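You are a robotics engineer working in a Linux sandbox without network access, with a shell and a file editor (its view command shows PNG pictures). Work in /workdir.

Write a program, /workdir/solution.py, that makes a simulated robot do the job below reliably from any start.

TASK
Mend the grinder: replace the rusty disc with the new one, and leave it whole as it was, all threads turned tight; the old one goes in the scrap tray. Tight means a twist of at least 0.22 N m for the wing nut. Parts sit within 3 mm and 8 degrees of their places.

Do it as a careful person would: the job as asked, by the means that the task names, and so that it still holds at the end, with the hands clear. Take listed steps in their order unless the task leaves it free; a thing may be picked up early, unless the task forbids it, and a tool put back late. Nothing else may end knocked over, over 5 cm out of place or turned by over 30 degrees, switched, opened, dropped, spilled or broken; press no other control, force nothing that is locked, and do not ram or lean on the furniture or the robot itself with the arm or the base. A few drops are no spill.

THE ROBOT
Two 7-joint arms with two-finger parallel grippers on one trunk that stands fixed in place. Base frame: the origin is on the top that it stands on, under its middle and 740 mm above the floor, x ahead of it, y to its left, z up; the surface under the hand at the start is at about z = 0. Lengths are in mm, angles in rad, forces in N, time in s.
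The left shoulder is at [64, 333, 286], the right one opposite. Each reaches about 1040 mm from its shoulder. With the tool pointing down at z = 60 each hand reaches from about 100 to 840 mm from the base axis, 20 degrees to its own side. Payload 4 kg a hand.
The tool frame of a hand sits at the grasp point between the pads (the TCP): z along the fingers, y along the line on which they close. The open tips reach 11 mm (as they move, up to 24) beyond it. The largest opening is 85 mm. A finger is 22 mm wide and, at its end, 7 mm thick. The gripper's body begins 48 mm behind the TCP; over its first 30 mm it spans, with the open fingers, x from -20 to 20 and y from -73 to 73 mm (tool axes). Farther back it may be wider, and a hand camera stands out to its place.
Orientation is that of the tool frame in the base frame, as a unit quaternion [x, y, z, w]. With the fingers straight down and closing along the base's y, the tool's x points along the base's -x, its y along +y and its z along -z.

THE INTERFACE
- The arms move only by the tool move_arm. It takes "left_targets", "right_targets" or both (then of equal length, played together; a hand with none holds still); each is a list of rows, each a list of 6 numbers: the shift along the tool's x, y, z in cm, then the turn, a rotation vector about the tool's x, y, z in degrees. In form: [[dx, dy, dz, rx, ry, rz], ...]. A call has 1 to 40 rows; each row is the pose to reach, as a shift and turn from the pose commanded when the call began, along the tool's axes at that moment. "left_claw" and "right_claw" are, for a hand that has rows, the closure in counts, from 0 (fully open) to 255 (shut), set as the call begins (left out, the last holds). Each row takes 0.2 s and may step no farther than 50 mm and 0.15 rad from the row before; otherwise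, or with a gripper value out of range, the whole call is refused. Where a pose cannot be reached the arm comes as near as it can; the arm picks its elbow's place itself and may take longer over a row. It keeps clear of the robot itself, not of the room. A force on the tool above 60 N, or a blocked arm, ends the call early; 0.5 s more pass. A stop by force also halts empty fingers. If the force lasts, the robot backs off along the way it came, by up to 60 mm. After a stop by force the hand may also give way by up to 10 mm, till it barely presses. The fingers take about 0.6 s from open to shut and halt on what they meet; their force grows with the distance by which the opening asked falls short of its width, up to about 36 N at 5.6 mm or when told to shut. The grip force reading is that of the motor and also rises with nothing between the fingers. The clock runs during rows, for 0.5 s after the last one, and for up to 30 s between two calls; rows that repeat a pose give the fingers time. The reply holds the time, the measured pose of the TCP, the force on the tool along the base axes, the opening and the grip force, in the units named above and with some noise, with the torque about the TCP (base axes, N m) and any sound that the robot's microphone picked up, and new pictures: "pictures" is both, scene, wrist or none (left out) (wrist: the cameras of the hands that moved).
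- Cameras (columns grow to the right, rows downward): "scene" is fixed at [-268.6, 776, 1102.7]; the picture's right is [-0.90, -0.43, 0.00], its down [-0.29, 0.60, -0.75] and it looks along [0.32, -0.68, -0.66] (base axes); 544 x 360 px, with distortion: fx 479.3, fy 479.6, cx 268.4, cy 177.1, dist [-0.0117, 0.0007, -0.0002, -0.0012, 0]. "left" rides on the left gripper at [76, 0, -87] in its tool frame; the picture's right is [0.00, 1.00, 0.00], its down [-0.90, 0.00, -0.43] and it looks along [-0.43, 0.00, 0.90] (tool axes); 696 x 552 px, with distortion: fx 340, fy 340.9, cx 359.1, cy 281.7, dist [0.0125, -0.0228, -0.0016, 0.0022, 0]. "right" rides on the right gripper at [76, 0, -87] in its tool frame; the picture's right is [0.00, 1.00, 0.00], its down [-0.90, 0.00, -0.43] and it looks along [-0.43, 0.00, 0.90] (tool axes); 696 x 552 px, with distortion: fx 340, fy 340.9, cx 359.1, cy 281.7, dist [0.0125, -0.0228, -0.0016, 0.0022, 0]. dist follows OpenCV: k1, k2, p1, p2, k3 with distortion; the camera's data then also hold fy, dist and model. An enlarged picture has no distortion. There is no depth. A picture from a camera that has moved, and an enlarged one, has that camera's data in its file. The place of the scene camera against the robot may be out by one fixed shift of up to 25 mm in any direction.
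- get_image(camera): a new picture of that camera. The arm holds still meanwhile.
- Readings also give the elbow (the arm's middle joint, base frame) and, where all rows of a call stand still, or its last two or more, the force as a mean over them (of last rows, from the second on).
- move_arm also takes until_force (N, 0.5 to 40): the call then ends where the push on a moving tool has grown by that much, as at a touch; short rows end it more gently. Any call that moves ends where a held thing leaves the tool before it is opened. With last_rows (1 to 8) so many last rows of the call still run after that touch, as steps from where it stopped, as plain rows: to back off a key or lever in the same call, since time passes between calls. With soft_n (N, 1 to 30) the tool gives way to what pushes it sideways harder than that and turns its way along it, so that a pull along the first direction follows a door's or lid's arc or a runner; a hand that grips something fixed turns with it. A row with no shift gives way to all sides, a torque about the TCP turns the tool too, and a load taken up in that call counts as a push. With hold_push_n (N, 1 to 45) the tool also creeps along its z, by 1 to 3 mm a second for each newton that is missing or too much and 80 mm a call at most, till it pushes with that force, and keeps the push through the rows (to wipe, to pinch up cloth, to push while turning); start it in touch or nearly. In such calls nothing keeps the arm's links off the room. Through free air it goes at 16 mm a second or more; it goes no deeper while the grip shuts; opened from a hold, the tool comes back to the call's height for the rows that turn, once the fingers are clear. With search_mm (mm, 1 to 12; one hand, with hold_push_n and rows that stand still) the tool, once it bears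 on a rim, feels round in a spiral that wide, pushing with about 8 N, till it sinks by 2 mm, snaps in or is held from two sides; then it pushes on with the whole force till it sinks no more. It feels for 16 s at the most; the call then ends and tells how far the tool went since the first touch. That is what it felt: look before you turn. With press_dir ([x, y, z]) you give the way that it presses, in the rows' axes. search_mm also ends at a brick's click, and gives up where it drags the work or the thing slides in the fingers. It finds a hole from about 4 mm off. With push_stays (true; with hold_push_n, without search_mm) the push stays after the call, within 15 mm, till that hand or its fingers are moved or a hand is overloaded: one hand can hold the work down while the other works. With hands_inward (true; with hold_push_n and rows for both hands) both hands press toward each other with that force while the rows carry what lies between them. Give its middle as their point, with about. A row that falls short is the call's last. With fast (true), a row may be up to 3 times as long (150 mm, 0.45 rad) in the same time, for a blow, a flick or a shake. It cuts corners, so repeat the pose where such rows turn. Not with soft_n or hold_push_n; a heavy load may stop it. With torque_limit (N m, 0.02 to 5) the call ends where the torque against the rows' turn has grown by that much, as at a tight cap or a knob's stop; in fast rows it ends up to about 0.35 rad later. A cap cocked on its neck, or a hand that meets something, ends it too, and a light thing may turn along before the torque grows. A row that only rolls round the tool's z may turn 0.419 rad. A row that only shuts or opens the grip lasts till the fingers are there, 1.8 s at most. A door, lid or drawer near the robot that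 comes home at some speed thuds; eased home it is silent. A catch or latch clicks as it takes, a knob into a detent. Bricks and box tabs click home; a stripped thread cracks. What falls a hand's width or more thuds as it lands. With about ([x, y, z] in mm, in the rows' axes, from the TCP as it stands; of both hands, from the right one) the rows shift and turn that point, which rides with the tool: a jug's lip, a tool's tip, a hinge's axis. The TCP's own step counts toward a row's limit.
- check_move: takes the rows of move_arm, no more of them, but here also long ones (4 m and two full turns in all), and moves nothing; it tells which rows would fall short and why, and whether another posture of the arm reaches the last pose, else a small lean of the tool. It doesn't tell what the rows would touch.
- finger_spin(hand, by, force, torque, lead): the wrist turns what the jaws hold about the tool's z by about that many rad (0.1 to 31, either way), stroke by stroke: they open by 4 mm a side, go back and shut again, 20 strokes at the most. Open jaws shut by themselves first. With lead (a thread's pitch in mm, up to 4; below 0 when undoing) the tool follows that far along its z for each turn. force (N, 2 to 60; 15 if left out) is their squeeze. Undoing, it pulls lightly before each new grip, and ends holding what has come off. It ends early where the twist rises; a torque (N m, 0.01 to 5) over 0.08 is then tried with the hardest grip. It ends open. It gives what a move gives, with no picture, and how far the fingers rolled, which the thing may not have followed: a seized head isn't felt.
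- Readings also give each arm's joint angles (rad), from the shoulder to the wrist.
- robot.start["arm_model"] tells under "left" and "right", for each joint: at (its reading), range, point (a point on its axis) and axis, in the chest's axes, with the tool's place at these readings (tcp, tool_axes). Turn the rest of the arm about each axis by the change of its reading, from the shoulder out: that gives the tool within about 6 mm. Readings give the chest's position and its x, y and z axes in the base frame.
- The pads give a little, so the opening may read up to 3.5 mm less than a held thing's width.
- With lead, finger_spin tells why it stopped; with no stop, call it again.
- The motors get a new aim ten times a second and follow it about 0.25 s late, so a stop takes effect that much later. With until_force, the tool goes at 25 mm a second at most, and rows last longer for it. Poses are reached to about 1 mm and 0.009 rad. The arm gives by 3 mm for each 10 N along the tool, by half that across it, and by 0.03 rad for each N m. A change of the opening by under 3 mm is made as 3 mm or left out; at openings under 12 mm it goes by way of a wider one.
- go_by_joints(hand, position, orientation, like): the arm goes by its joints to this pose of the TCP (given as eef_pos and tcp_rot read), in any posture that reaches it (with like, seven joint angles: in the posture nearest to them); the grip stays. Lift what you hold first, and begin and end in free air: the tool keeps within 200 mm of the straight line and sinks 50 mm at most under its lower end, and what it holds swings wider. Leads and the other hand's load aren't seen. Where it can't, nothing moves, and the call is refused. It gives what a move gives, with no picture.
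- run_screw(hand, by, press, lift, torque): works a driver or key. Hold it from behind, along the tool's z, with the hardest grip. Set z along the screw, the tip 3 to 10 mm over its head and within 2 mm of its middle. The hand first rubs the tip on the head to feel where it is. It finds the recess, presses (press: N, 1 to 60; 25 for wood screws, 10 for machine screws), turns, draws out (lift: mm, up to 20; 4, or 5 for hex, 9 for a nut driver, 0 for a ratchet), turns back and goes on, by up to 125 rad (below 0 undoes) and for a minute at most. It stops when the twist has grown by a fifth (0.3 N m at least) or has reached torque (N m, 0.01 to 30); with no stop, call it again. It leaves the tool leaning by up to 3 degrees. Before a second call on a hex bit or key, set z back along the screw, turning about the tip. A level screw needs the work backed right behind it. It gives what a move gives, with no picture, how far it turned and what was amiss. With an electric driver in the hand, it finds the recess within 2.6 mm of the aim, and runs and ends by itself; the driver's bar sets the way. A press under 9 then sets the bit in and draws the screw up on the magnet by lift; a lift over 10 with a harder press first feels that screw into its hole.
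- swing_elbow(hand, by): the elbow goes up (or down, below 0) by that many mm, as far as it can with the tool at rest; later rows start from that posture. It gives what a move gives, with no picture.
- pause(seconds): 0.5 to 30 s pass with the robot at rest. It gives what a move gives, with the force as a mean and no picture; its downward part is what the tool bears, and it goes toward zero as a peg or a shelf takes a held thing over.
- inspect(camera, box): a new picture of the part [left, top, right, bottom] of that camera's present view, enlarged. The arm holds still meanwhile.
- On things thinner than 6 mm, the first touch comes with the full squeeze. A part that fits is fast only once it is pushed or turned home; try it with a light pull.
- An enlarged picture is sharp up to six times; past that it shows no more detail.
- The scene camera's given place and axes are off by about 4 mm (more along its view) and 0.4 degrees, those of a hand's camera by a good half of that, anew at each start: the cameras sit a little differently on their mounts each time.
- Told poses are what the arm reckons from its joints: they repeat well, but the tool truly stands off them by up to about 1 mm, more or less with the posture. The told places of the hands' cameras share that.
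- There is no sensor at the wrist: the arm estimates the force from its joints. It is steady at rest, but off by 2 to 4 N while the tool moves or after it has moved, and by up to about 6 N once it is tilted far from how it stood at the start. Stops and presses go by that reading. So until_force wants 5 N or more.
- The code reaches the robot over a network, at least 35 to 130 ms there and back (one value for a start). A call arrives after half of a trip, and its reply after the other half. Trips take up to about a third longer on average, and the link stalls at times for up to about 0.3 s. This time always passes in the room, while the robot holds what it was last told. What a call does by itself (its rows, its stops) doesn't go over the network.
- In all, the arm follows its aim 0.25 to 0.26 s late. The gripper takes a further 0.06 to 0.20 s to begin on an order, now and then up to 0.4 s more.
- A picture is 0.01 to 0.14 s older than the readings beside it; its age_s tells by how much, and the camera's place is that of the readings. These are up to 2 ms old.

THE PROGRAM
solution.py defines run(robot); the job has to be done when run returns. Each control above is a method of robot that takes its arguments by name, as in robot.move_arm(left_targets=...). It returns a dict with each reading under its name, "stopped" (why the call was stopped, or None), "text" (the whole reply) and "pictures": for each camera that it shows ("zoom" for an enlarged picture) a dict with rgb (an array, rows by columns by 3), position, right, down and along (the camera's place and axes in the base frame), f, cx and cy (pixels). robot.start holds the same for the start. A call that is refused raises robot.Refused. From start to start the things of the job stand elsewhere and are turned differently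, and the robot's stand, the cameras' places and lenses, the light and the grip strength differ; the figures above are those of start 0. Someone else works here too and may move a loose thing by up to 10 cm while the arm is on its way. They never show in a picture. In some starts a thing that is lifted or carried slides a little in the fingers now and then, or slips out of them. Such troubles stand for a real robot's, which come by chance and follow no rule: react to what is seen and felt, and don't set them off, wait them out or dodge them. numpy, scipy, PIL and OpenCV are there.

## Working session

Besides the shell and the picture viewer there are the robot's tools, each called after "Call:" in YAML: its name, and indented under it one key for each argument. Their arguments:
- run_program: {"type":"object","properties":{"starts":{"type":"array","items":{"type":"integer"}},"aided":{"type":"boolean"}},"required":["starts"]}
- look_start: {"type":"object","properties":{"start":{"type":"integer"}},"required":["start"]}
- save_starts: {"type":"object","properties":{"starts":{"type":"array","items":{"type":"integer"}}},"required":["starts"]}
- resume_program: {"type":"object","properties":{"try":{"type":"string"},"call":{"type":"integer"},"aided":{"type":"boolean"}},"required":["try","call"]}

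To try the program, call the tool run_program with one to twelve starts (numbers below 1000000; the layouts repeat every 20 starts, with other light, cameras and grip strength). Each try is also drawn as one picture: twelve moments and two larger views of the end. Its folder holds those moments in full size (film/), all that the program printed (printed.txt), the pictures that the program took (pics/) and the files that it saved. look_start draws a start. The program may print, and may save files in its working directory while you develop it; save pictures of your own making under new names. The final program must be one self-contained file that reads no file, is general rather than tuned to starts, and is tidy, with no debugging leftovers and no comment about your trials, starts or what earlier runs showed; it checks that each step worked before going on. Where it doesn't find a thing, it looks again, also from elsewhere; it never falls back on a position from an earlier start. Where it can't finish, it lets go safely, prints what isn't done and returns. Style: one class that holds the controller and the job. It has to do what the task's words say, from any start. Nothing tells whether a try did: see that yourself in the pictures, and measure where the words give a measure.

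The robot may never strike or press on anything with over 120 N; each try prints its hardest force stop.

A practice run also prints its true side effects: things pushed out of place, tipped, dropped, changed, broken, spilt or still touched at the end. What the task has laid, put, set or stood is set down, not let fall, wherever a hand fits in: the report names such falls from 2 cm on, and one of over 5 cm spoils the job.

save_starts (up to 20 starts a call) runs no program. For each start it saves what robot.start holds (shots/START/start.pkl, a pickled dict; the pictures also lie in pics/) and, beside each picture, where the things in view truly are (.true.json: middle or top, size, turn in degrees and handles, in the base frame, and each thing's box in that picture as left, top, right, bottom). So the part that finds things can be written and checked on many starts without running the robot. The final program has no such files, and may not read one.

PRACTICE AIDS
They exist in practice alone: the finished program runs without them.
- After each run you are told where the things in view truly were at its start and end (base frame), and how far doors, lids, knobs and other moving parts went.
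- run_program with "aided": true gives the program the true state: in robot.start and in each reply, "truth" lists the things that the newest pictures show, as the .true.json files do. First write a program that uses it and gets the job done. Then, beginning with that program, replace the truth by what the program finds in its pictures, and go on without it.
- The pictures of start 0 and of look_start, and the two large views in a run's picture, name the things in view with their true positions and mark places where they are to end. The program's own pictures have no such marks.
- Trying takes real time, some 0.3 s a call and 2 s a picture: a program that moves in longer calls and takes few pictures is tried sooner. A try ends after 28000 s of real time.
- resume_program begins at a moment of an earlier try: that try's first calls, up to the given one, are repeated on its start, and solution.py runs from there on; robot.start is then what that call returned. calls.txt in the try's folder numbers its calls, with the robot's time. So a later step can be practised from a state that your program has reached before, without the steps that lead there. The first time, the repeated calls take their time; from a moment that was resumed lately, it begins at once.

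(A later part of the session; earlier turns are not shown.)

```bash
cd /workdir && cat src/c_motion.py
```

```text
def make_holds(point, width, depth, frames, leans=(0,), skews=(0,), straight=False):
    """Ways to hold a part with the finger tips that far past a point of it.

    The hand starts from one of the frames, leans about the line on which it closes and may stand
    skew to the faces that it takes. Only a straight hold, from right behind, serves to fit the part.
    """
    return [{"pose": backed(pose_at(*point) @ frame @ pose_at(pitch=lean, roll=skew), tip_reach(width) - depth),
             "point": point, "width": width, "skew": skew, "straight": straight and lean == 0}
            for frame in frames for lean in leans for skew in skews]


def headings(*yaws):
    return [pose_at(yaw=yaw) for yaw in yaws]


def make_part(name, shape, marks, period, radius, seat=None, holds=(), rests=((0, 0),), peek=(0, 0, 0)):
    """What is known of a thing.

    marks: a colour with points that a picture shows in it, and the same for its surroundings;
    period: the turn after which it looks the same; seat: its place on the grinder; rests: the
    (roll, spin) in which it can lie; peek: where the hand waits, from the seat, to see past it.
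    """
    rests = [grounded(shape, pose_at(roll=roll) @ pose_at(yaw=spin)) for roll, spin in rests]
    rests = [shifted(rest, y=-moved(rest, marks[0][1])[:, 1].mean()) for rest in rests]
    return {"name": name, "kind": name.split()[-1], "shape": shape, "marks": marks, "period": period,
            "radius": radius, "seat": seat, "holds": holds, "rests": rests, "peek": peek,
            "pose": None, "mounted": False, "tight": False, "lost": False, "grasp": None, "straight": True}


def make_nut(name, x):
    marks = [("metal", np.vstack([ring(5.5, 8, sides=8), block((-17, -12, 12, 17), (0,), (12, 18))])),
             ("plain", np.vstack([block((-20, -8, 8, 20), (-19, 19), (5,)),
                                  block((-32, 32), (-6, 6), (10,))]))]
    holds = (make_holds((0, 0, 7), NUT_WIDTH, 5.1, headings(0, 180), (0, -20, 20, -40, 40), straight=True)
             + make_holds((0, 0, 15), 41.8, 8, headings(90, 270, 75, 105, 255, 285), range(-180, 180, 10))
             + make_holds((0, 0, 7), NUT_WIDTH, 6, headings(0, 180), range(60, 301, 15))
             + make_holds((0, 0, 11), 21.5, 5, [pose_at(roll=90), pose_at(roll=-90)], range(-180, 180, 15)))
    rests = [(0, 0), (119, 0), (90, 18), (90, -18)]
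    return make_part(name, nut_shape(), marks, 180, 21, pose_at(x, 0, NUT_Z), holds, rests, (20, 0, 25))


def make_bridge():
    marks = [("metal", np.vstack([block(np.linspace(-80, 80, 11), (-7, 0, 7), (6,)),
                                  block((-12, 0, 12), (0,), (40,)), block((-6, 6), (0,), (17,))])),
             ("plain", np.vstack([block((-80, -55, -30, 30, 55, 80), (-22, 22), (5,)),
                                  block((-96, 96), (-8, 0, 8), (5,))]))]
    holds = (make_holds((0, 0, 40), 7.7, 14.5, headings(0, 180), (0, -20, 20), straight=True)
             + make_holds((0, 0, 40), 32, 10, headings(90, 270), range(-120, 121, 10))
             + make_holds((0, 0, 5.5), 24, 6, headings(0, 180), (180,)))
    for x in (-35, 35):
        edgewise = [pose_at(roll=roll) @ turn for roll in (90, -90) for turn in headings(0, 180)]
        holds += make_holds((x, 0, 5.5), 24, 6, headings(0, 180), (0, -30, 30, 180, 150, 210))
        holds += make_holds((x, 0, 5.5), 11, 4, edgewise, (0, -30, 30))
    rests = [(0, 0), (90, 0), (118, 0), (153, 0)]
    return make_part("bridge", bridge_shape(), marks, 180, 87, pose_at(z=BRIDGE_Z), holds, rests, (0, 30, 38))


def make_disc(name, colour):
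    marks = [(colour, np.vstack([ring(24, 11, sides=8), ring(41, 7, sides=16)])),
             ("plain", ring(57, 4, sides=24))]
    around = headings(*range(0, 360, 30))
    holds = (make_holds((0, 0, 24), 29.7, 8.4, around, (0, -20, 20), straight=True)
             + make_holds((0, 0, 26), 29.7, 8, around, (-40, 40)))
    for turn in around:
        edgewise = [turn @ pose_at(pitch=90) @ side for side in headings(90, 270)]
        holds += make_holds(moved(turn, (38, 0, 4.5)), 8.5, 7, edgewise, skews=(0, -36, 36))
    rests = [(0, 0), (180, 0)]
    return make_part(name, disc_shape(), marks, 90, 48, pose_at(z=DISC_Z), holds, rests, (55, 0, 65))


def make_tray():
    def border(x, y, z):
        return np.vstack([block(np.linspace(-x, x, 5), (-y, y), (z,)),
                          block((-x, x), np.linspace(-y, y, 5)[1:-1], (z,))])

    marks = [("red", border(74, 64, 35)), ("not red", border(100, 90, 25))]
    return make_part("scrap tray", tray_shape(), marks, 180, 113)


def make_grinder():
    """The whole grinder as it stands at the start."""
    shape = union((frame_shape(), np.eye(4)), (disc_shape(), pose_at(z=DISC_Z)),
                  (bridge_shape(), pose_at(z=BRIDGE_Z)))
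    marks = [("rust", block((-22, -8, 8, 22), (-36, -27, 27, 36), (110,))),
             ("metal", block(np.linspace(-80, 80, 11), (-6, 6), (138,)))]
    return {**make_part("grinder", shape, marks, 180, 125), "rests": [np.eye(4)]}


# ---------------------------------------------------------------- the robot

HANDS = ("left", "right")
OPEN, AJAR, SHUT = 85, 55, 0
LET_GO = 14
HOVER = 85.0
MOST_LEAN = 62.0
MOST_STEPS = 45
FAR = 2500.0
CELL = 10.0
LAYERS = np.arange(5.0, 290.0, 20.0)
CORNER = np.array([-400.0, -900.0])
CELLS = (135, 180)
VOXEL = 3.0
VOXELS = (121, 121, 68)
ON_A_PLANE = (3, 3, 0.3, 0.1, 0.1, 8)
ANYHOW = (3, 3, 3, 6, 6, 8)


class GrinderMender:
    """Controller of the two arms, their eyes and the job."""

    def __init__(self, robot):
        self.robot = robot
        self.state = robot.start
        self.aim = {hand: self.hand_pose(hand) for hand in HANDS}
        self.base, self.sense = {}, {}
        for hand in HANDS:
            model = robot.start["arm_model"][hand]
            self.base[hand] = np.add(model["point"][0], robot.start["chest position"])[:2]
            self.sense[hand] = np.sign(model["axis"][6][2])
        self.posts = [np.zeros(2), *self.base.values()]
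        self.mount, self.correction, self.wood = {}, {}, {}
        cells = np.stack(np.meshgrid(*map(np.arange, CELLS), indexing="ij"), axis=-1)
        self.ground = CORNER + CELL * cells
        self.seen = np.zeros((*CELLS, len(LAYERS)), bool)
        self.free = np.zeros_like(self.seen)
        self.clutter = self.covered = self.margins = None
        self.shunned = []

        self.frame, self.stand = frame_shape(), stand_shape()
        self.trunk = make_shape([turned([(50, 0), (50, 300)], *post, 16) for post in self.posts], spacing=6.0)
        self.bench, self.plate = slab_shape(3000, 3000, 0), slab_shape(84, 61, 10)
        self.tray_floor = slab_shape(85, 75, TRAY_FLOOR)
        self.grinder, self.tray, self.bridge = make_grinder(), make_tray(), make_bridge()
        self.rusty, self.new = make_disc("rusty disc", "rust"), make_disc("new disc", "metal")
        self.nuts = [make_nut("first wing nut", STUD_X), make_nut("second wing nut", -STUD_X)]
        self.parts = [*self.nuts, self.bridge, self.rusty, self.new]
        for part in (*self.nuts, self.bridge, self.rusty):
            part["mounted"] = True
        self.hand = None
        self.held = None

    # ------------------------------------------------------------ readings

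    def hand_pose(self, hand=None):
        hand = hand or self.hand
        tool = pose_at(*self.state[f"{hand}_eef_pos"])
        tool[:3, :3] = Rotation.from_quat(self.state[f"{hand}_tcp_rot"]).as_matrix()
        return tool @ FLIP

    def held_pose(self):
        return self.hand_pose() @ self.held["grasp"]

    def opening(self, hand=None):
        return self.state[f"{hand or self.hand}_opening"]

    def twist(self, hand, pose=None):
        """How far the wrist is rolled from the middle of its range, now or at that pose."""
        if pose is None:
            return self.sense[hand] * np.degrees(self.state[f"{hand}_joint angles"][6])
        return wrapped(yaw_of(pose) - bearing(self.base[hand], pose[:2, 3]) - 180)

    def twisted(self, hand, point, twist):
        """The upright hand pose at this point that rolls the wrist so far."""
        return pose_at(*point, yaw=bearing(self.base[hand], point) + 180 + twist)

    # ------------------------------------------------------------ what is in the way

    def seat_of(self, part):
        return self.grinder["pose"] @ part["seat"]

    def floors(self):
        """What things can lie on, as (shape, pose), from the lowest up."""
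        floors = [(self.bench, np.eye(4)), (self.tray_floor, self.tray["pose"]), (self.plate, self.grinder["pose"])]
        return [floor for floor in floors if floor[1] is not None]

    def floor_level(self, points):
        levels = np.zeros(len(points))
        for shape, pose in self.floors():
            size = shape["bodies"][0].max(axis=0)
            levels[np.all(np.abs(moved(np.linalg.inv(pose), points)[:, :2]) < size[:2], axis=1)] = size[2]
        return levels

    def metalwork(self, but=None):
        """The grinder and its parts where they are known to be, as (shape, pose)."""
        things = [(part["shape"], part["pose"]) for part in self.parts
                  if part is not but and part is not self.held and not part["lost"]]
        things += [(self.frame, self.grinder["pose"]), (self.stand, self.grinder["pose"])]
        return [thing for thing in things if thing[1] is not None and but is not self.grinder]

    def obstacles(self, but=None):
        known = self.tray is not but and self.tray["pose"] is not None
        return self.metalwork(but) + [(self.tray["shape"], self.tray["pose"])] * known

    @staticmethod
    def cells_of(points):
        cells = np.round((np.asarray(points)[..., :2] - CORNER) / CELL).astype(np.int32)
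        return np.clip(cells, 0, np.array(CELLS, np.int32) - 1)

    def on_map(self, values, points):
        cells = self.cells_of(points)
        return values[cells[..., 0], cells[..., 1]]

    def highest(self, heights, points, radius):
        """The map's greatest height within this distance of each point."""
        around = np.vstack([[0, 0, 0], *(ring(r, 0, sides=int(r / 1.5)) for r in np.arange(radius, 5, -10))])
        return self.on_map(heights, np.asarray(points)[..., None, :2] + around[:, :2]).max(axis=-1)

    def skyline(self):
        """The map of heights with the known things drawn in."""
        heights = np.minimum(self.clutter, LAYERS[-1])
        for shape, pose in self.obstacles():
            for body in shape["bodies"]:
                corners = moved(pose, body)
                outline = cv2.convexHull(self.cells_of(corners)[:, ::-1].copy())
                heights = np.maximum(heights, cv2.fillConvexPoly(np.zeros(CELLS), outline, corners[:, 2].max()))
        return heights

    def safe_levels(self, hand, points):
        """How high the TCP has to be over these points to pass."""
        heights, reach, hang = self.skyline(), 55, 25
        if any(part["lost"] for part in self.parts):
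            heights[np.linalg.norm(self.ground - self.grinder["pose"][:2, 3], axis=2) < 130] = 215
        if self.held and hand == self.hand:
            reach = max(reach, self.held["radius"] + 15)
            hang = max(hang, -lowest(self.held["shape"], self.held["grasp"]))
        return np.maximum(self.highest(heights, points, reach) + hang + 15, self.highest(heights, points, 120) - 25)

    def room(self, shape, poses, but=None):
        """How far a shape keeps from all but the floors at these poses, up to 30 mm."""
        things = self.obstacles(but) + [(self.trunk, np.eye(4))]
        least = 30.0
        for pose in poses:
            points = moved(pose, shape["points"])
            clutter = self.on_map(self.clutter, points)
            least = np.min((points[:, 2] - clutter)[clutter > 0], initial=least)
            least = gap_between(shape, pose, things, least)
            if least < 0:
                break
        return least

    def crowding(self, pose):
        """How far the hand's camera or knuckles would reach into anything at this pose."""
        points = moved(pose, np.vstack([block((-120, -95, -70), (-40, 0, 40), (60,)),
                                        block((-25, 25), (-85, 85), (40,))]))
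        posts = np.linalg.norm(np.array(self.posts) - points[1, :2], axis=1).min()
        return np.clip(np.max(self.on_map(self.clutter, points) - points[:, 2]), 0, 150) + max(0.0, 130 - posts)

    # ------------------------------------------------------------ moving

    def rows(self, hand, poses):
        """The poses as the arm's rows, whose turns run on past half a turn without a jump."""
        back, rows, last = FLIP @ np.linalg.inv(self.aim[hand]), [], np.zeros(3)
        for pose in poses:
            step = back @ pose @ FLIP
            turn = Rotation.from_matrix(step[:3, :3]).as_rotvec(degrees=True)
            whole = 360 * turn / max(np.linalg.norm(turn), 1e-9)
            last = min((turn, turn - whole), key=lambda way: np.linalg.norm(way - last))
            rows.append([*step[:3, 3] / 10, *last])
        return {f"{hand}_targets": np.array(rows).tolist()}

    def play(self, poses, opening=None, hand=None, **options):
        """Take a hand through these poses. Returns why it stopped short, or None."""
        hand = hand or self.hand
        if opening is not None:
            options[f"{hand}_claw"] = round(255 * (1 - opening / OPEN))
        for first in range(0, len(poses), 40):
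            chunk = poses[first:first + 40]
            self.state = self.robot.move_arm(**self.rows(hand, chunk), **options)
            self.aim[hand] = chunk[-1]
            stop = self.state["stopped"] or ("out of reach" in self.state["text"] and "out of reach")
            if stop or "hold_push_n" in options:
                self.aim[hand] = self.hand_pose(hand)
            if self.held and self.opening() < 1.5:
                raise RuntimeError(f"the {self.lose()['name']} slipped out of the fingers")
            if stop:
                return stop
        return None

    def lose(self):
        """Note that the held part is no longer in the hand and has to be looked for."""
        part = self.held
        part["pose"], part["lost"], self.held = self.held_pose(), True, None
        return part

    def follow(self, poses, opening=None, hand=None):
        stop = self.play(poses, opening, hand)
        if stop:
            raise RuntimeError(f"the arm did not get through ({stop})")

    def go(self, pose, opening=None, step=45.0):
        self.follow(glide(self.aim[self.hand], pose, step), opening)

    def rise(self, by, step=20.0):
        self.go(shifted(self.aim[self.hand], z=by), step=step)

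    def back_off(self, by, step=20.0):
        self.go(backed(self.aim[self.hand], by), step=step)

    def grip(self, opening):
        self.follow([self.aim[self.hand]], opening)

    def settle(self, pose, opening=None):
        """Go to a pose and correct what the readings show to be left over at the finger tips."""
        self.go(pose, opening, step=25.0)
        for _ in range(3):
            miss = moved(pose, [0, 0, -25]) - moved(self.hand_pose(), [0, 0, -25])
            if np.linalg.norm(miss * [1, 1, 0.4]) < 0.55 or np.linalg.norm(miss) > 4:
                break
            self.go(shifted(self.aim[self.hand], *0.7 * miss))

    def feel(self, pose, force):
        """Go gently toward a pose till something bears on the hand. Returns how far it stays short."""
        aim = self.aim[self.hand]
        self.play(glide(aim, pose, max(2.0, np.linalg.norm(pose[:3, 3] - aim[:3, 3]) / 24)), until_force=force)
        return float(np.linalg.norm(pose[:3, 3] - self.hand_pose()[:3, 3]))

    def lower(self, depth, force):
        return self.feel(shifted(self.aim[self.hand], z=-depth), force)

    def rolled(self, start, angle):
        """Poses that roll the hand about its own axis."""
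        count = max(1, int(np.ceil(abs(angle) / 10.01)))
        return [start @ pose_at(yaw=angle * k / count) for k in range(1, count + 1)]

    def track(self, start, end, count=2):
        """A level way between two points that bends round the trunk and the arms' bases."""
        points = np.linspace(start, end, max(count, int(np.linalg.norm(end - start) // 28) + 2))
        for post in self.posts:
            keep = min(230.0, np.linalg.norm(start - post), np.linalg.norm(end - post))
            away = points - post
            distance = np.linalg.norm(away, axis=1, keepdims=True) + 1e-6
            points = post + away * np.maximum(1, keep / distance)
        return points

    def route(self, hand, goal):
        """Poses that take a hand to the goal, upright and no higher than the way calls for."""
        start = self.aim[hand]
        if np.linalg.norm(goal[:3, 3] - start[:3, 3]) < 10 and angle_between(start, goal) < 16:
            return glide(start, goal)
        sweep = wrapped(bearing(self.base[hand], goal[:2, 3]) - bearing(self.base[hand], start[:2, 3]))
        twist = self.twist(hand) if tilt_of(start) < 10 else self.twist(hand, start)
        turn = self.twist(hand, goal) - twist + sweep
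        turn += wrapped(yaw_of(goal) - yaw_of(start) - turn)
        track = self.track(start[:2, 3], goal[:2, 3], int(abs(turn) / 7.9) + 2)
        levels = np.maximum(self.safe_levels(hand, track), min(start[2, 3], goal[2, 3]))
        levels[[0, -1]] = np.maximum(levels[[0, -1]], [start[2, 3], goal[2, 3]])
        heights = np.max(levels - 1.2 * np.linalg.norm(track[:, None] - track, axis=2), axis=1)
        marks = [start, shifted(start, z=heights[0] - start[2, 3])]
        marks += [pose_at(*point, z, yaw_of(start) + turn * share)
                  for point, z, share in zip(track, heights, np.linspace(0, 1, len(track)))]
        marks += [shifted(goal, z=heights[-1] - goal[2, 3]), goal]
        poses = [start]
        for mark in marks:
            if np.linalg.norm(mark[:3, 3] - poses[-1][:3, 3]) > 1 or angle_between(mark, poses[-1]) > 2:
                poses += glide(poses[-1], mark)
        return poses[1:] + [goal]

    def travel(self, goal, opening=None, hand=None):
        self.follow(self.route(hand or self.hand, goal), opening, hand)

    def reachable(self, hand, poses):
        """Whether a hand can go through these poses and keep away from the other one."""
        gaps = [apart(pose, self.aim[HANDS[1 - HANDS.index(hand)]]) for pose in (self.aim[hand], *poses)]
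        if min(gaps) < min(215, gaps[0] - 5):
            return False
        picked = poses[::-1][::len(poses) // 40 + 1][::-1]
        try:
            return "every row is in reach" in self.robot.check_move(**self.rows(hand, picked))["text"]
        except self.robot.Refused:
            return False

    def choose(self, hand, options, limit=14):
        """The cheapest of the (cost, poses, ...) options whose poses the hand can go through."""
        def cost(option):
            twist, last = self.twist(hand, option[1][0]), option[1][-1]
            outward = last[:2, 3] - self.base[hand]
            return (option[0] + 0.1 * abs(twist - self.twist(hand)) + 0.1 * abs(twist)
                    + 3 * max(0, abs(twist) - 145) + 3 * max(map(self.crowding, option[1][::3]))
                    + 200 * max(0, last[:2, 2] @ outward / np.linalg.norm(outward)))

        for option in sorted(options, key=cost)[:limit]:
            self.make_room(hand, option[1])
            if self.reachable(hand, self.route(hand, option[1][0]) + option[1][1:]):
                return option
        return None

    def make_room(self, hand, poses):
        """Move the other hand up and away from where this one is going to work."""
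        idle = HANDS[1 - HANDS.index(hand)]
        shares = np.linspace(0.4, 1, 5)[:, None]
        base, now = self.base[idle], self.aim[idle][:2, 3]
        places = [backed(pose, by)[:2, 3] for pose in (self.aim[hand], poses[0], poses[-1]) for by in (0, 310)]
        work = np.vstack([self.base[hand] + shares * (place - self.base[hand]) for place in places])

        def room(point):
            arm = base + shares * (point - base)
            return min(320.0, np.linalg.norm(arm[:, None] - work, axis=2).min())

        options, walls = [], (self.clutter > LAYERS[-1]) & (self.margins == 0)
        for radius in (150, 230, 320):
            for point in base + ring(radius, 0, sides=24)[:, :2]:
                if room(point) > room(now) + 35 and np.linalg.norm(point) > 200 and abs(bearing(base, point)) < 140:
                    near = self.highest(walls, self.track(now, point), 115)
                    if not near[np.argmin(near):].any():
                        pose = self.twisted(idle, (*point, 480), np.clip(self.twist(idle), -150, 150))
                        options.append((0.15 * np.linalg.norm(point - now) - room(point), pose))
        for _, pose in sorted(options, key=first_of)[:8]:
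            if self.reachable(idle, self.route(idle, pose)):
                return self.travel(pose, hand=idle)

    def hands_for(self, places):
        """The hands, that one first which lies best for these places."""
        def strain(hand):
            reach = np.linalg.norm(np.array(places) - self.base[hand], axis=1)
            awkward = np.maximum(0, reach - 560) + 4 * np.maximum(0, 225 - reach)
            return np.max(0.2 * reach + awkward) - 60 * (hand == self.hand)

        return [self.hand] if self.held else sorted(HANDS, key=strain)
```

```bash
cd /workdir && cat src/d_vision.py && sed -n 1,250p src/e_find.py
```

```text
    # ------------------------------------------------------------ pictures

    def make_view(self, picture, hand=None):
        """An undistorted picture with its camera; a hand's camera gets its calibration."""
        rgb = np.ascontiguousarray(picture["rgb"])
        matrix = np.array([[picture["f"], 0, picture["cx"]],
                           [0, picture.get("fy", picture["f"]), picture["cy"]], [0, 0, 1]])
        if "dist" in picture:
            rgb = cv2.undistort(rgb, matrix, np.array(picture["dist"], float))
        camera = np.eye(4)
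        axes = np.c_[picture["right"], picture["down"], picture["along"]]
        camera[:3, :3] = Rotation.from_matrix(axes).as_matrix()
        camera[:3, 3] = picture["position"]
        view = {"rgb": rgb.astype(np.float32), "matrix": matrix, "camera": camera, "blockers": []}
        if hand in self.mount:
            view["camera"] = camera @ self.correction[hand]
            view["tool"] = view["camera"] @ np.linalg.inv(self.mount[hand])
            planes = [ConvexHull(body).equations for body in gripper_bodies(self.opening(hand))]
            view["blockers"] = [({"planes": planes}, view["tool"])]
        return view

    @staticmethod
    def project(view, points):
        """Pixels and depths of points of the base frame."""
        local = (np.asarray(points, float) - view["camera"][:3, 3]) @ view["camera"][:3, :3]
        depth = np.maximum(local[..., 2], 1e-3)
        return (local[..., :2] / depth[..., None] * np.diag(view["matrix"])[:2]
                + view["matrix"][:2, 2]), depth

    @staticmethod
    def cover(eye, points, things):
        """What share of each point's way to the eye lies behind one of the (shape, pose) things."""
        result = np.zeros(len(points))
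        for shape, pose in things:
            back = np.linalg.inv(pose)
            start = moved(back, points)
            ray = moved(back, eye) - start
            for planes in shape["planes"]:
                height = start @ planes[:, :3].T + planes[:, 3] + 0.1
                slope = ray @ planes[:, :3].T
                cut = -height / np.where(np.abs(slope) < 1e-9, 1e-9, slope)
                enter = np.where(slope < 0, cut, 0).max(axis=1)
                leave = np.where(slope >= 0, cut, 1).min(axis=1)
                result = np.maximum(result, leave * (enter < leave))
        return result

    def outline(self, view, shape, pose, others=()):
        """Indices of the model's edge samples that this view shows."""
        eye = view["camera"][:3, 3]
        sight = moved(np.linalg.inv(pose), eye) - shape["points"]
        one = np.sum(sight * shape["one"], axis=1) >= 0
        other = np.sum(sight * shape["other"], axis=1) >= 0
        points = moved(pose, shape["points"])
        pixels, _ = self.project(view, points)
        inside = np.all((pixels > 3) & (pixels < np.array(view["rgb"].shape[1::-1]) - 4), axis=1)
        index = np.flatnonzero(inside & ((one != other) | (shape["sharp"] & one)))
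        return index[self.cover(eye, points[index], [(shape, pose), *others, *view["blockers"]]) == 0]

    def edge_search(self, view, shape, pose, reach, others=()):
        """For each visible edge sample, the picture's edges that cross its normal within reach."""
        index = self.outline(view, shape, pose, others)
        if len(index) < 8:
            return None
        points = moved(pose, shape["points"][index])
        pixels, depth = self.project(view, points)
        along = self.project(view, points + 0.1 * shape["tangents"][index] @ pose[:3, :3].T)[0] - pixels
        scale = view["matrix"][0, 0] / depth
        length = np.linalg.norm(along, axis=1) + 1e-9
        along /= length[:, None]
        normal = along[:, ::-1] * [1, -1]
        span = max(reach * np.median(scale), 3.0)
        stride = max(0.5, span / 24)
        steps = np.arange(-np.ceil(span / stride) - 3, np.ceil(span / stride) + 4) * stride
        profile = 0
        for side in np.array([-1.0, -0.5, 0.0, 0.5, 1.0]) * max(1.0, 0.3 * np.median(scale)):
            at = (pixels + side * along)[:, None] + steps[None, :, None] * normal[:, None]
            at = at.astype(np.float32)
            profile = profile + cv2.remap(view["rgb"], at[..., 0], at[..., 1], cv2.INTER_LINEAR,
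                                          borderMode=cv2.BORDER_REPLICATE) / 5
        blur = max(1.0, 0.9 / stride)
        slope = ndimage.gaussian_filter1d(profile, blur, axis=1, order=1, mode="nearest") * blur * 2.5
        grey = slope.mean(axis=2, keepdims=True)
        contrast = np.sqrt(grey[..., 0] ** 2 + 4 * np.mean((slope - grey) ** 2, axis=2))
        contrast /= 20 + 0.5 * profile.mean(axis=(1, 2))[:, None]
        before, here, after = contrast[:, :-2], contrast[:, 1:-1], contrast[:, 2:]
        peak = (here > before) & (here >= after) & (here > 0.04)
        offset = steps[1:-1] + stride * 0.5 * (before - after) / np.minimum(before - 2 * here + after, -1e-6) * peak
        return {"view": view, "points": shape["points"][index], "pixels": pixels, "normal": normal,
                "scale": scale, "offset": offset, "strength": peak * here / (here + 0.25),
                "weights": shape["weights"][index] * np.minimum(1, length / scale * 10)}

    def support(self, views, shape, pose, others=(), slack=0.35):
        """Share (0 to 1) of the model's visible edges that the pictures bear out."""
        found = total = 0.0
        for view in views:
            seen = self.edge_search(view, shape, pose, 3 * slack, others)
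            if seen is not None:
                width = np.maximum(slack * seen["scale"], 0.8)[:, None]
                match = np.minimum(1, 2.5 * seen["strength"]) * np.exp(-0.5 * (seen["offset"] / width) ** 2)
                found += seen["weights"] @ match.max(axis=1)
                total += seen["weights"].sum()
        return found / total if total else 0.0

    def fit(self, views, shape, pose, spread, reach=4.0, others=(), pivot=None):
        """Move a model onto the pictures' edges.

        spread says how far it may be off: mm along and degrees about the base axes.
        """
        spread = np.array(spread, float) * np.r_[1, 1, 1, np.radians([1, 1, 1])]
        pivot = pose[:3, 3] if pivot is None else pivot
        start, change = pose, np.zeros(6)

        def changed(by):
            motion = np.eye(4)
            motion[:3, :3] = Rotation.from_rotvec(by[3:] * spread[3:]).as_matrix()
            motion[:3, 3] = pivot + by[:3] * spread[:3] - motion[:3, :3] @ pivot
            return motion @ start

        def across(seen, at):
            pixels = self.project(seen["view"], moved(at, seen["points"]))[0]
            return np.sum((pixels - seen["pixels"]) * seen["normal"], axis=1)

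        while reach > 0.3:
            searches = [self.edge_search(view, shape, pose, reach, others) for view in views]
            searches = [seen for seen in searches if seen is not None]
            nudged = [changed(change + 0.01 * axis) for axis in np.eye(6)]
            slopes = [np.stack([across(seen, at) for at in nudged], axis=1) / 0.01 for seen in searches]
            step = np.zeros(6)
            for width in reach * np.array([0.5, 0.5, 0.4, 0.4, 0.3, 0.3]):
                normal_matrix, pull = np.eye(6), -(change + step)
                for seen, slope in zip(searches, slopes):
                    sigma = np.maximum(width * seen["scale"], 0.6)
                    miss = seen["offset"] - (slope @ step)[:, None]
                    belief = seen["strength"] ** 2 * np.exp(-0.5 * (miss / sigma[:, None]) ** 2)
                    belief /= belief.sum(axis=1, keepdims=True) + 0.04
                    weights = 0.3 * seen["weights"] / sigma ** 2
                    normal_matrix += slope.T @ (slope * (weights * belief.sum(axis=1))[:, None])
                    pull += slope.T @ (weights * np.sum(belief * miss, axis=1))
                step += np.linalg.solve(normal_matrix, pull)
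            change += step
            pose = changed(change)
            reach *= 0.65
        return pose

    def calibrate(self, hand):
        """Find how a hand's camera really sits from the picture of its open finger pads."""
        if self.opening(hand) < OPEN - 1:
            self.follow([self.aim[hand]], OPEN, hand)
        view = self.make_view(self.robot.get_image(camera=hand)["pictures"][hand])
        told = np.linalg.inv(self.hand_pose(hand) @ FLIP) @ view["camera"]
        view["camera"] = told
        pads = self.fit([view], pad_shape(), np.eye(4), (2, 2, 2, 0.25, 0.25, 0.25), 6, pivot=told[:3, 3])
        if self.support([view], pad_shape(), pads) < 0.6:
            pads = np.eye(4)
        self.mount[hand] = np.linalg.inv(pads) @ told
        self.correction[hand] = np.linalg.inv(told) @ self.mount[hand]

    def carried(self):
        """The thing in the hand as a list of (shape, pose)."""
        return [(self.held["shape"], self.held_pose())] if self.held else []

    def picture(self, picture, camera):
        """A view in which the working hand's load hides what lies behind it."""
        view = self.make_view(picture, camera)
        if camera == self.hand:
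            view["blockers"] += self.carried()
        return view

    def look(self, camera=None):
        """A whole picture, sorted by colour; what it shows of the bench goes into the map."""
        camera = camera or self.hand
        view = self.picture(self.robot.get_image(camera=camera)["pictures"][camera], camera)
        self.sort_colours(view, camera)
        if camera in HANDS:
            self.carve(view)
        return view

    def close_up(self, points):
        """An enlarged picture of these points from the working hand."""
        whole = self.robot.start["pictures"][self.hand]
        lens = {"camera": self.hand_pose() @ FLIP @ self.mount[self.hand],
                "matrix": np.array([[whole["f"], 0, whole["cx"]], [0, whole["f"], whole["cy"]]])}
        pixels, size = self.project(lens, points)[0], np.array(whole["rgb"].shape[1::-1])
        low, high = np.clip(pixels.min(axis=0) - 12, 0, size), np.clip(pixels.max(axis=0) + 12, 0, size)
        extent = size * np.clip(np.max((high - low) / size), 1 / 6, 1)
        low = np.clip((low + high - extent) / 2, 0, size - extent)
        reply = self.robot.inspect(camera=self.hand, box=[int(edge) for edge in (*low, *low + extent)])
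        return self.picture(reply["pictures"]["zoom"], self.hand)

    def sort_colours(self, view, camera):
        """Tell wood, metal, rust and red apart by their tint against the bench's own."""
        logs = np.log(cv2.GaussianBlur(view["rgb"], (0, 0), 0.8) + 4)
        tints = np.stack([logs[..., 0] - logs[..., 1], logs[..., 1] - logs[..., 2], logs.mean(axis=2)])
        like_wood = (np.abs(tints[0] - 0.3) < 0.2) & (np.abs(tints[1] - 0.5) < 0.2) & (tints[2] > 3.7)
        if like_wood.sum() > self.wood.get(camera, (0,))[0]:
            self.wood[camera] = like_wood.sum(), np.median(tints[:, like_wood], axis=1)
        wood_tint = self.wood[camera][1] if camera in self.wood else np.array([0.28, 0.42, 4.6])
        red, yellow, light = tints - wood_tint[:, None, None]
        colours = {"wood": (np.abs(red) < 0.09) & (yellow > -0.11) & (yellow < 0.25) & (light > -1.1),
                   "metal": (red < -0.13) & (yellow < -0.21) & (light > -2.0),
                   "rust": (red > 0.15) & (red < 0.55) & (yellow < 0.02) & (yellow > -0.4),
                   "red": red > 0.6}
        colours["plain"] = ~colours["metal"] & ~colours["rust"]
        colours["not red"] = ~colours["red"]
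        for name, mask in (("bench", colours["wood"]), ("low", ~colours["metal"] & (light > -1.1))):
            colours[name] = ndimage.binary_erosion(ndimage.binary_opening(mask, iterations=6), iterations=2)
        view["colours"], view["depths"] = colours, self.depths(view, view["blockers"])

    def depths(self, view, things):
        """How far the camera sees, pixel by pixel, before one of these (shape, pose) things."""
        height, width = view["rgb"].shape[:2]
        rows, columns = np.mgrid[2:height:4, 2:width:4]
        rays = np.c_[columns.ravel(), rows.ravel(), np.ones(rows.size)] @ np.linalg.inv(view["matrix"]).T
        shares = self.cover(view["camera"][:3, 3], moved(view["camera"], FAR * rays), things)
        depths = ndimage.minimum_filter(FAR * (1 - shares).reshape(rows.shape), 3)
        return cv2.resize(depths, (width, height), interpolation=cv2.INTER_NEAREST)

    def behind(self, view, things):
        """The view with these (shape, pose) things known to be in it."""
        return {**view, "depths": np.minimum(view["depths"], self.depths(view, things) + 6)}

    def read(self, view, image, points):
        """An image's values where the view shows these points, and which of them it shows at all."""
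        pixels, depth = self.project(view, points)
        pixels = np.round(pixels).astype(int)
        shown = np.all((pixels >= 0) & (pixels < image.shape[::-1]), axis=-1)
        pixels[~shown] = 0
        shown &= depth < view["depths"][pixels[..., 1], pixels[..., 0]]
        return image[pixels[..., 1], pixels[..., 0]] * shown, shown

    def shows(self, view, colour, points):
        return self.read(view, view["colours"][colour], points)

    # ------------------------------------------------------------ the map of the bench

    def carve(self, view):
        """Space is free wherever a picture shows bench behind it or, higher up, floor or tray."""
        for layer, z in enumerate(LAYERS):
            bare, inside = self.shows(view, "bench" if z < 90 else "low",
                                      np.dstack([self.ground, np.full(CELLS, z)]))
            self.seen[..., layer] |= inside
            self.free[..., layer] |= bare
        self.draw_map()

    def draw_map(self):
        """How high the unknown things stand, where nothing hangs over the bench, how far its edges are."""
        known = [(post, 120) for post in self.posts]
        known += [(thing["pose"][:2, 3], thing["radius"] + 20) for thing in (self.grinder, self.tray, *self.parts)
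                  if thing["pose"] is not None and not thing["lost"]]
        self.clutter = np.where(self.free.any(axis=2), LAYERS[self.free.argmax(axis=2)] - LAYERS[0], 1000.0)
        for point, radius in known:
            self.clutter[np.linalg.norm(self.ground - point, axis=2) < radius] = 0
        tall = ndimage.binary_opening((self.clutter > 100) & self.seen[..., 0], iterations=2)
        roofed = ndimage.binary_opening(np.any(self.seen & ~self.free, axis=2))
        self.covered = ~self.free[..., 0] | roofed & ndimage.binary_dilation(tall, iterations=12)
        bench = np.zeros(CELLS, np.uint8)
        bare = np.vstack([np.argwhere(ndimage.binary_opening(self.free[..., 0], iterations=2)),
                          *(self.cells_of(ring(60, 0, *post)) for post in self.posts)])
        cv2.fillConvexPoly(bench, cv2.convexHull(bare[:, ::-1].astype(np.int32)), 1)
        self.margins = CELL * ndimage.distance_transform_edt(bench)

    # ------------------------------------------------------------ finding things

    def spot(self, view, part, near=None, besides=()):
        """Where a whole picture shows this thing lying on a floor: (quality, pose)."""
        def match(colour, points):
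            right, shown = self.shows(view, colour, places[:, None] + points)
            return right.sum(axis=1) / np.maximum(shown.sum(axis=1), 0.7 * len(points))

        others = self.obstacles(part)
        view = self.behind(view, self.metalwork(part))
        step = np.clip(part["radius"] / 8, 3, 7)
        low, high = CORNER, CORNER + CELL * np.array(CELLS)
        if near is not None:
            low, high = near[:2, 3] - 150, near[:2, 3] + 150
        places = np.stack(np.meshgrid(np.arange(low[0], high[0], step), np.arange(low[1], high[1], step),
                                      [0.0]), axis=-1).reshape(-1, 3)
        places = places[self.on_map(self.margins, places) > 0]
        for point, distance in [(post, 55) for post in self.posts] + [(pose[:2, 3], 20) for pose in besides]:
            places = places[np.linalg.norm(places[:, :2] - point, axis=1) > distance]
        if part["seat"] is not None:
            places[:, 2] = self.floor_level(places)
        (colour, inner), (around, outer) = part["marks"]
        core = inner[np.argsort(np.linalg.norm(inner[:, :2], axis=1))[:8]]
        places = places[np.max([match(colour, moved(pose_at(yaw=yaw), core)) for yaw in (0, 60, 120)], axis=0) > 0.24]
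        turns = [(pose_at(yaw=yaw), rest) for rest in part["rests"]
                 for yaw in range(0, 360 if tilt_of(rest) else 180, 10 if part["period"] == 180 else 360)]
        scores = np.array([match(colour, moved(turn @ rest, inner)) * match(around, moved(turn, outer))
                           for turn, rest in turns])
        best = 0.0, None
        for _ in range(8):
            if not scores.size or scores.max() < max(0.35, best[0]):
                break
            row, index = np.unravel_index(scores.argmax(), scores.shape)
            guess = turns[row][0] @ turns[row][1]
            pose = self.fit([view], part["shape"], shifted(guess, *places[index]),
                            (8, 8, 0.3, 0.1, 0.1, 8), 1.5 * step, others)
            quality = scores.max() * self.support([view], part["shape"], pose, others, 0.8)
            best = max(best, (quality * (0.9 if tilt_of(guess) else 1), pose), key=first_of)
            alike = [min(angle_between(guess, turn @ rest @ pose_at(yaw=yaw)) for yaw in (0, 180)) < 35
                     for turn, rest in turns]
            scores[np.ix_(alike, np.linalg.norm(places - places[index], axis=1) < part["radius"] / 2)] = 0
        return best

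    def best_turn(self, views, part, pose, others=()):
        """The pose turned about its axis so that it matches the pictures best."""
        turns = [pose @ pose_at(yaw=yaw) for yaw in np.arange(0, part["period"], 6)]
        return max(turns, key=lambda turn: self.support(views, part["shape"], turn, others, 0.7))

    def best_fit(self, views, part, guesses, spread):
        """(support, pose) for that of the guesses which the pictures bear out best once it is fitted."""
        shape, others, found = part["shape"], self.obstacles(part), []
        for guess in guesses:
            pose = self.fit(views, shape, guess, spread, 4, others)
            if part["kind"] == "disc":
                pose = self.fit(views, shape, self.best_turn(views, part, pose, others), spread, 2, others)
            found.append((self.support(views, shape, pose, others, 0.5), pose))
        return max(found, key=first_of)

    def sight(self, part):
        """Measure a loose thing closely where it was, or else on a floor near there."""
        def measure(pose, others):
            return self.best_fit([self.close_up(moved(pose, shape["points"]))], part, [pose, *others], ON_A_PLANE)

        shape = part["shape"]
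        found = measure(part["pose"], [])
        if found[0] < 0.72:
            quality, pose = self.spot(self.look(), part, part["pose"])
            if quality > 0.15:
                middle = moved(pose, part["marks"][0][1]).mean(axis=0)
                place = pose_at(*middle[:2], lowest(shape, pose), yaw_of(pose))
                rests = [place @ turn @ rest for rest in part["rests"] for turn in headings(0, 180)]
                found = max(found, measure(pose, rests), key=first_of)
        if found[0] < 0.47:
            return False
        alike = [found[1] @ turn for turn in headings(*range(0, 360, part["period"]))]
        part["pose"] = min(alike, key=lambda other: angle_between(other, part["pose"]))
        return True

    def assembly(self):
        """The grinder's frame with the disc and bridge that are on it now, in its own frame."""
        return union((self.frame, np.eye(4)), *[(part["shape"], part["seat"]) for part in self.parts
                                                if part["mounted"] and part["kind"] != "nut"])

    def place_grinder(self, pose):
        """Keep the grinder's pose, and with it those of the parts on it."""
        self.grinder["pose"] = pose_at(*pose[:2, 3], 0, yaw_of(pose))
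        for part in self.parts:
            if part["mounted"] and part["kind"] == "nut" and part["pose"] is not None:
                part["pose"] = pose_at(*self.seat_of(part)[:2, 3], part["pose"][2, 3], yaw_of(part["pose"]))
            elif part["mounted"]:
                part["pose"] = self.seat_of(part)

    def sight_grinder(self, focus, radius):
        """Measure the grinder anew, as the working hand sees it round this pose."""
        shape = self.assembly()
        others = [(nut["shape"], nut["pose"]) for nut in self.nuts if nut["mounted"]]
        view = self.close_up(moved(focus, turned([(radius, -10), (radius, 25)], sides=12)))
        pose = self.fit([view], shape, self.grinder["pose"], (1.5, 1.5, 0.3, 0.05, 0.05, 0.4), 4, others,
                        pivot=focus[:3, 3])
        if self.support([view], shape, pose, others, 0.5) < 0.4:
            raise RuntimeError("the grinder does not look as it should")
        self.place_grinder(pose)
        return view

    def sight_nut(self, nut):
        """Measure how high a nut sits on its stud and how it is turned. False if it is not there."""
        view = self.sight_grinder(self.seat_of(nut), 45)
        others = [(self.assembly(), self.grinder["pose"])]
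        pose = self.fit([view], nut["shape"], self.best_turn([view], nut, nut["pose"], others),
                        (0.3, 0.3, 3, 0.2, 0.2, 6), 3, others)
        if self.support([view], nut["shape"], pose, others, 0.5) < 0.45:
            return False
        nut["pose"] = pose_at(*self.seat_of(nut)[:2, 3], max(NUT_Z, pose[2, 3]), yaw_of(pose))
        return True

    def check_grasp(self, spread=None, reach=6):
        """Measure how the held part lies in the fingers, where it may have slid or swung. False if unsure."""
        part = self.held
        spread = spread or ((3, 0.5, 3, 1, 8, 8) if part["straight"] else ANYHOW)
        view = self.close_up(moved(self.held_pose(), part["shape"]["points"]))
        view["camera"], view["blockers"] = FLIP @ self.mount[self.hand], [(view["blockers"][0][0], FLIP)]
        pivot = pose_at(z=-tip_reach(self.opening()) + 8)
        best = 0.0, None
        changes = [np.eye(4), pose_at(z=-6), pose_at(yaw=20), pose_at(yaw=-20)]
        for change in changes + [pose_at(z=-2, pitch=s * angle) for angle in range(20, 101, 20) for s in (1, -1)]:
            guess = pivot @ change @ np.linalg.inv(pivot) @ part["grasp"]
            grasp = self.fit([view], part["shape"], guess, spread, reach, pivot=pivot[:3, 3])
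            support = self.support([view], part["shape"], grasp, slack=0.5)
            if support > best[0] + 0.06:
                best = support, grasp
            if best[0] > 0.8:
                break
        if best[0] > 0.4:
```

```bash
cd /workdir && sed -n 250,480p src/e_find.py
```

```text
        if best[0] > 0.4:
            part["grasp"] = best[1]
        return best[0] > 0.4

    def survey(self):
        """Find the grinder, the new disc and the tray, and map the room round them."""
        for hand in HANDS:
            self.calibrate(hand)
        views = [self.look(hand) for hand in HANDS]
        for hand in HANDS:
            side = np.sign(self.twist(hand))
            for twist in (50 * side, -70 * side):
                poses = self.rolled(self.aim[hand], twist - self.twist(hand))
                if self.reachable(hand, poses):
                    self.follow(poses, hand=hand)
                    views.append(self.look(hand))
        for thing in (self.grinder, self.new, self.tray):
            quality, pose = self.best_spot(views, thing)
            if quality > 0.33:
                thing["pose"] = pose
            else:
                self.search(thing)
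                views.append(self.look())
            if thing is self.grinder:
                pose = self.fit(views, thing["shape"], thing["pose"], (4, 4, 0.3, 0.05, 0.05, 3), 8)
                self.place_grinder(max(pose, pose @ pose_at(yaw=180), key=lambda way: self.support(
                    views, self.stand, way, [(thing["shape"], way)], 1.0)))
        self.draw_map()
        self.hand = None
        self.hand = self.hands_for([thing["pose"][:2, 3] for thing in (self.grinder, self.new, self.tray)])[0]

    def best_spot(self, views, thing, besides=()):
        return max([(0.0, None)] + [self.spot(view, thing, besides=besides) for view in views], key=first_of)

    def stand_at(self, point, poses):
        """Take a hand to the cheapest that it reaches of the (cost, pose) that poses(hand) gives."""
        for hand in self.hands_for([point]):
            option = self.choose(hand, [(cost, [pose]) for cost, pose in poses(hand)], limit=8)
            if option:
                self.hand = hand
                self.travel(option[1][0], None if self.held else OPEN)
                return True
        return False

    def eye_on(self, thing, pose):
        """Bring a hand's camera to where it sees a thing at this pose, past whatever stands near."""
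        points = moved(pose, thing["shape"]["points"][::25])

        def poses(hand):
            for back in (0, 60, 120):
                for yaw in range(0, 360, 30):
                    place = moved(pose_at(*pose[:3, 3], yaw), [-back, 0, 0])
                    level = max(place[2] + 90 + thing["radius"], self.safe_levels(hand, place[None])[0])
                    stand = pose_at(*place[:2], level, yaw)
                    eye = (stand @ FLIP @ self.mount[hand])[:3, 3]
                    blind = np.mean(self.cover(eye, points, self.obstacles(thing) + [(self.trunk, np.eye(4))]) > 0)
                    yield 400 * blind + 0.2 * back + 0.3 * level, stand

        return self.stand_at(pose[:2, 3], poses)

    # ------------------------------------------------------------ looking for what is missing

    def likely_space(self, views, part, corner):
        """For the cells of a box: how well the pictures bear out that the part fills each, and
        how far each is from what could carry it."""
        cells = corner + VOXEL * np.stack(np.meshgrid(*map(np.arange, VOXELS), indexing="ij"), axis=-1).reshape(-1, 3)
        right, shown = sum(np.array(self.shows(view, part["marks"][0][0], cells), float) for view in views)
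        solid = cells[:, 2] < self.floor_level(cells)
        for shape, pose in self.obstacles(part):
            points = moved(np.linalg.inv(pose), cells)
            for body, planes in zip(shape["bodies"], shape["planes"]):
                index = np.flatnonzero(np.all((points >= body.min(axis=0)) & (points <= body.max(axis=0)), axis=1))
                solid[index] |= np.all(points[index] @ planes[:, :3].T + planes[:, 3] < 0, axis=1)
        return ((~solid * (right + 0.25) / (shown + 0.5)).reshape(VOXELS),
                VOXEL * ndimage.distance_transform_edt(~solid.reshape(VOXELS)))

    def grain(self, view, others):
        """The doubled direction of the edge at each pixel, as a complex number; known edges count less."""
        rgb = cv2.GaussianBlur(view["rgb"], (0, 0), 0.8)
        slope = cv2.Sobel(rgb, -1, 0, 1) - 1j * cv2.Sobel(rgb, -1, 1, 0)
        grain = np.mean(slope ** 2, axis=2) / (20 + 0.5 * rgb.mean(axis=2)) ** 2
        known = np.zeros(grain.shape, bool)
        for shape, pose in others:
            points = moved(pose, shape["points"][self.outline(view, shape, pose, others)])
            columns, rows = np.round(self.project(view, points)[0]).astype(int).T
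            known[rows, columns] = True
        return grain / (np.abs(grain) + 0.1) * np.where(ndimage.binary_dilation(known, iterations=2), 0.4, 1)

    def along_grain(self, views, grains, shape, poses):
        """How well a shape's sharp edges run along those of the pictures, for each of many poses."""
        edges = np.flatnonzero(shape["sharp"])
        edges = edges[::len(edges) // 70 + 1]
        points = moved_by_each(poses, shape["points"][edges])
        ahead = moved_by_each(poses, shape["points"][edges] + shape["tangents"][edges])
        found, total = 0.0, 0.5 * len(edges)
        for view, grain in zip(views, grains):
            sight = ((view["camera"][:3, 3] - poses[:, None, :3, 3]) @ poses[:, :3, :3])[:, 0]
            facing = np.maximum(sight @ shape["one"][edges].T, sight @ shape["other"][edges].T) > 0
            values, shown = self.read(view, grain, points)
            along = (self.project(view, ahead)[0] - self.project(view, points)[0]) @ [1, 1j] + 1e-9
            weights = facing * shown * np.abs(along)
            found = found + np.sum(weights * np.clip(np.real(values * np.conj(along) / along), -0.3, 1), axis=1)
            total = total + weights.sum(axis=1)
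        return found / total

    def hunt(self, views, part, centre):
        """Where several views of one place show a part, however it lies or leans: (quality, pose).

        Many poses are drawn where the colours allow the part; the best climb onto the edges.
        """
        def filling(poses):
            cells = np.round((moved_by_each(poses, inner) - corner) / VOXEL).astype(np.int16)
            return likely[tuple(np.moveaxis(np.clip(cells, 0, np.array(VOXELS, np.int16) - 1), -1, 0))].mean(axis=1)

        def rate(poses):
            return np.concatenate([np.sqrt(filling(some)) * self.along_grain(views, blurred, shape, some)
                                   for some in np.array_split(poses, len(poses) // 2000 + 1)])

        shape, inner, others = part["shape"], part["marks"][0][1], self.obstacles(part)
        views = [self.behind(view, others) for view in views]
        corner = np.array([*centre[:2] - VOXEL * (VOXELS[0] // 2), -VOXEL])
        likely, aloft = self.likely_space(views, part, corner)
        allowed = (likely > 0.6) & (aloft < 0.75 * part["radius"])
        if not allowed.any():
            return 0.0, None
        random, odds = np.random.default_rng(0), 1 / (ndimage.uniform_filter(allowed * 1.0, 15)[allowed] + 0.01)
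        lying = np.array([turn @ rest for rest in part["rests"] + part["rests"][:1] for turn in headings(*range(360))])
        drawn = []
        for _ in range(10):
            poses = random.choice(lying, 50000)
            poses[::2, :3, :3] = Rotation.from_quat(random.normal(size=(25000, 4))).as_matrix()
            cells = random.choice(np.argwhere(allowed), 50000, p=odds / odds.sum()) + random.uniform(-0.5, 0.5, (50000, 3))
            poses[:, :3, 3] = corner + VOXEL * cells - poses[:, :3, :3] @ inner.mean(axis=0)
            drawn.append(poses[np.argsort(-np.minimum(filling(poses), 0.7), kind="stable")[:10000]])
        poses, grains = np.concatenate(drawn), [self.grain(view, others) for view in views]
        levers = np.maximum(np.ptp(inner, axis=0)[[1, 0, 0]] / 2, 10)
        for blur, count, tries in ((3.2, 4000, 8), (2.4, 1200, 16), (1.7, 300, 30), (1.2, 80, 40)):
            blurred = [ndimage.gaussian_filter(grain, blur) * (1 + 0.5 * blur) for grain in grains]
            poses = poses[np.argsort(-rate(poses))[:count]]
            scores = rate(poses)
            for _ in range(tries):
                steps = random.normal(size=(2, count, 3)) * blur * random.uniform(0.1, 1.3, (count, 1))
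                nudged = poses.copy()
                nudged[:, :3, :3] = poses[:, :3, :3] @ Rotation.from_rotvec(steps[0] / levers).as_matrix()
                nudged[:, :3, 3] += steps[1]
                rated = rate(nudged)
                poses[rated > scores], scores = nudged[rated > scores], np.maximum(rated, scores)
        poses, found = poses[np.argsort(-scores)], []
        while len(poses) and len(found) < 6:
            support, pose = self.best_fit(views, part, poses[:1], ANYHOW)
            points = moved(pose, shape["points"])
            afloat = np.min(points[:, 2] - self.floor_level(points))
            gap = min(gap_between(shape, pose, others), afloat)
            quality = support * min(1, rate(pose[None])[0] / 0.36) * (1 - 0.04 * max(0, abs(gap + 1) - 4))
            found.append((quality, shifted(pose, z=-afloat) if abs(afloat) < 4 else pose))
            axes = moved_by_each(poses, np.array([[0, 0, 0], [0, 0, 20.0]]))
            poses = poses[np.abs(axes - axes[0]).max(axis=(1, 2)) > 4]
        return max(found, key=first_of)

    def look_round(self, centre):
        """Enlarged pictures of the room round this point, from all sides that a hand reaches."""
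        def poses(hand):
            for radius in (110, 55):
                place = moved(pose_at(*centre, side), [-radius, 0, 170])
                level = max(place[2], self.safe_levels(hand, place[None])[0])
                for yaw in (0, -25, 25):
                    yield abs(yaw) + level - radius, pose_at(*place[:2], level, side + yaw)

        views, outward = [], bearing(self.base[self.hand], centre)
        for side in outward + 30 + 60 * np.arange(6):
            if self.stand_at(centre[:2], poses):
                views.append(self.close_up(centre + turned([(135, -40), (135, 70)])))
                self.sort_colours(views[-1], self.hand)
        return views

    def outlooks(self, centre):
        """Points over the bench to look from, one after the other, the first near this point."""
        points = self.ground[self.margins > 150]
        points = points[(points[:, 0] > 150) & (np.linalg.norm(points, axis=1) < 750)]
        for post in self.posts:
            points = points[np.linalg.norm(points - post, axis=1) > 240]
        while len(points):
            point = points[np.linalg.norm(points - centre, axis=1).argmin()]
            points = points[np.linalg.norm(points - point, axis=1) > 200]
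            yield point

    def leads(self, thing, centre):
        """The poses at which a thing seems to be, as the hands look farther and farther from this point."""
        def nook():
            place = nooks.pop(0)
            views = self.look_round(place) if thing["seat"] is not None else []
            quality, pose = self.hunt(views, thing, place) if len(views) > 1 else (0.0, None)
            return [pose] if quality > 0.43 else []

        nooks = [known["pose"][:3, 3] + [0, 0, z] for known, z in ((self.grinder, 100), (self.tray, 20))
                 if known["pose"] is not None]
        points, tried = list(self.outlooks(centre))[:6], []
        if nooks and np.linalg.norm(nooks[0][:2] - centre) < 150:
            yield from nook()
        for point in points:
            views = [self.look() for twist in (-120, 0, 120)
                     if self.stand_at(point, lambda hand: [(0.0, self.twisted(hand, (*point, 380), twist))])]
            for _ in range(3):
                quality, pose = self.best_spot(views, thing, tried)
                if quality < 0.2:
                    break
                tried.append(pose)
                yield pose
                if quality > 0.3:
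                    nooks.append(np.array([*pose[:2, 3], 30]))
            if nooks:
                yield from nook()
        nooks += [np.array([*point, 60]) for point in points]
        while nooks:
            yield from nook()

    def search(self, thing):
        """Look all over the bench for a thing, and go close to whatever looks like it."""
        last, thing["lost"] = thing["pose"], True
        hints = [last if last is not None else self.spot(self.look("scene"), thing)[1], self.grinder["pose"]]
        for pose in self.leads(thing, next((hint[:2, 3] for hint in hints if hint is not None), (300, 0))):
            thing["pose"] = pose
            if self.eye_on(thing, pose) and self.sight(thing):
                thing["lost"] = False
                return self.draw_map()
            thing["pose"] = last
        raise LookupError(f"could not find the {thing['name']}")
```

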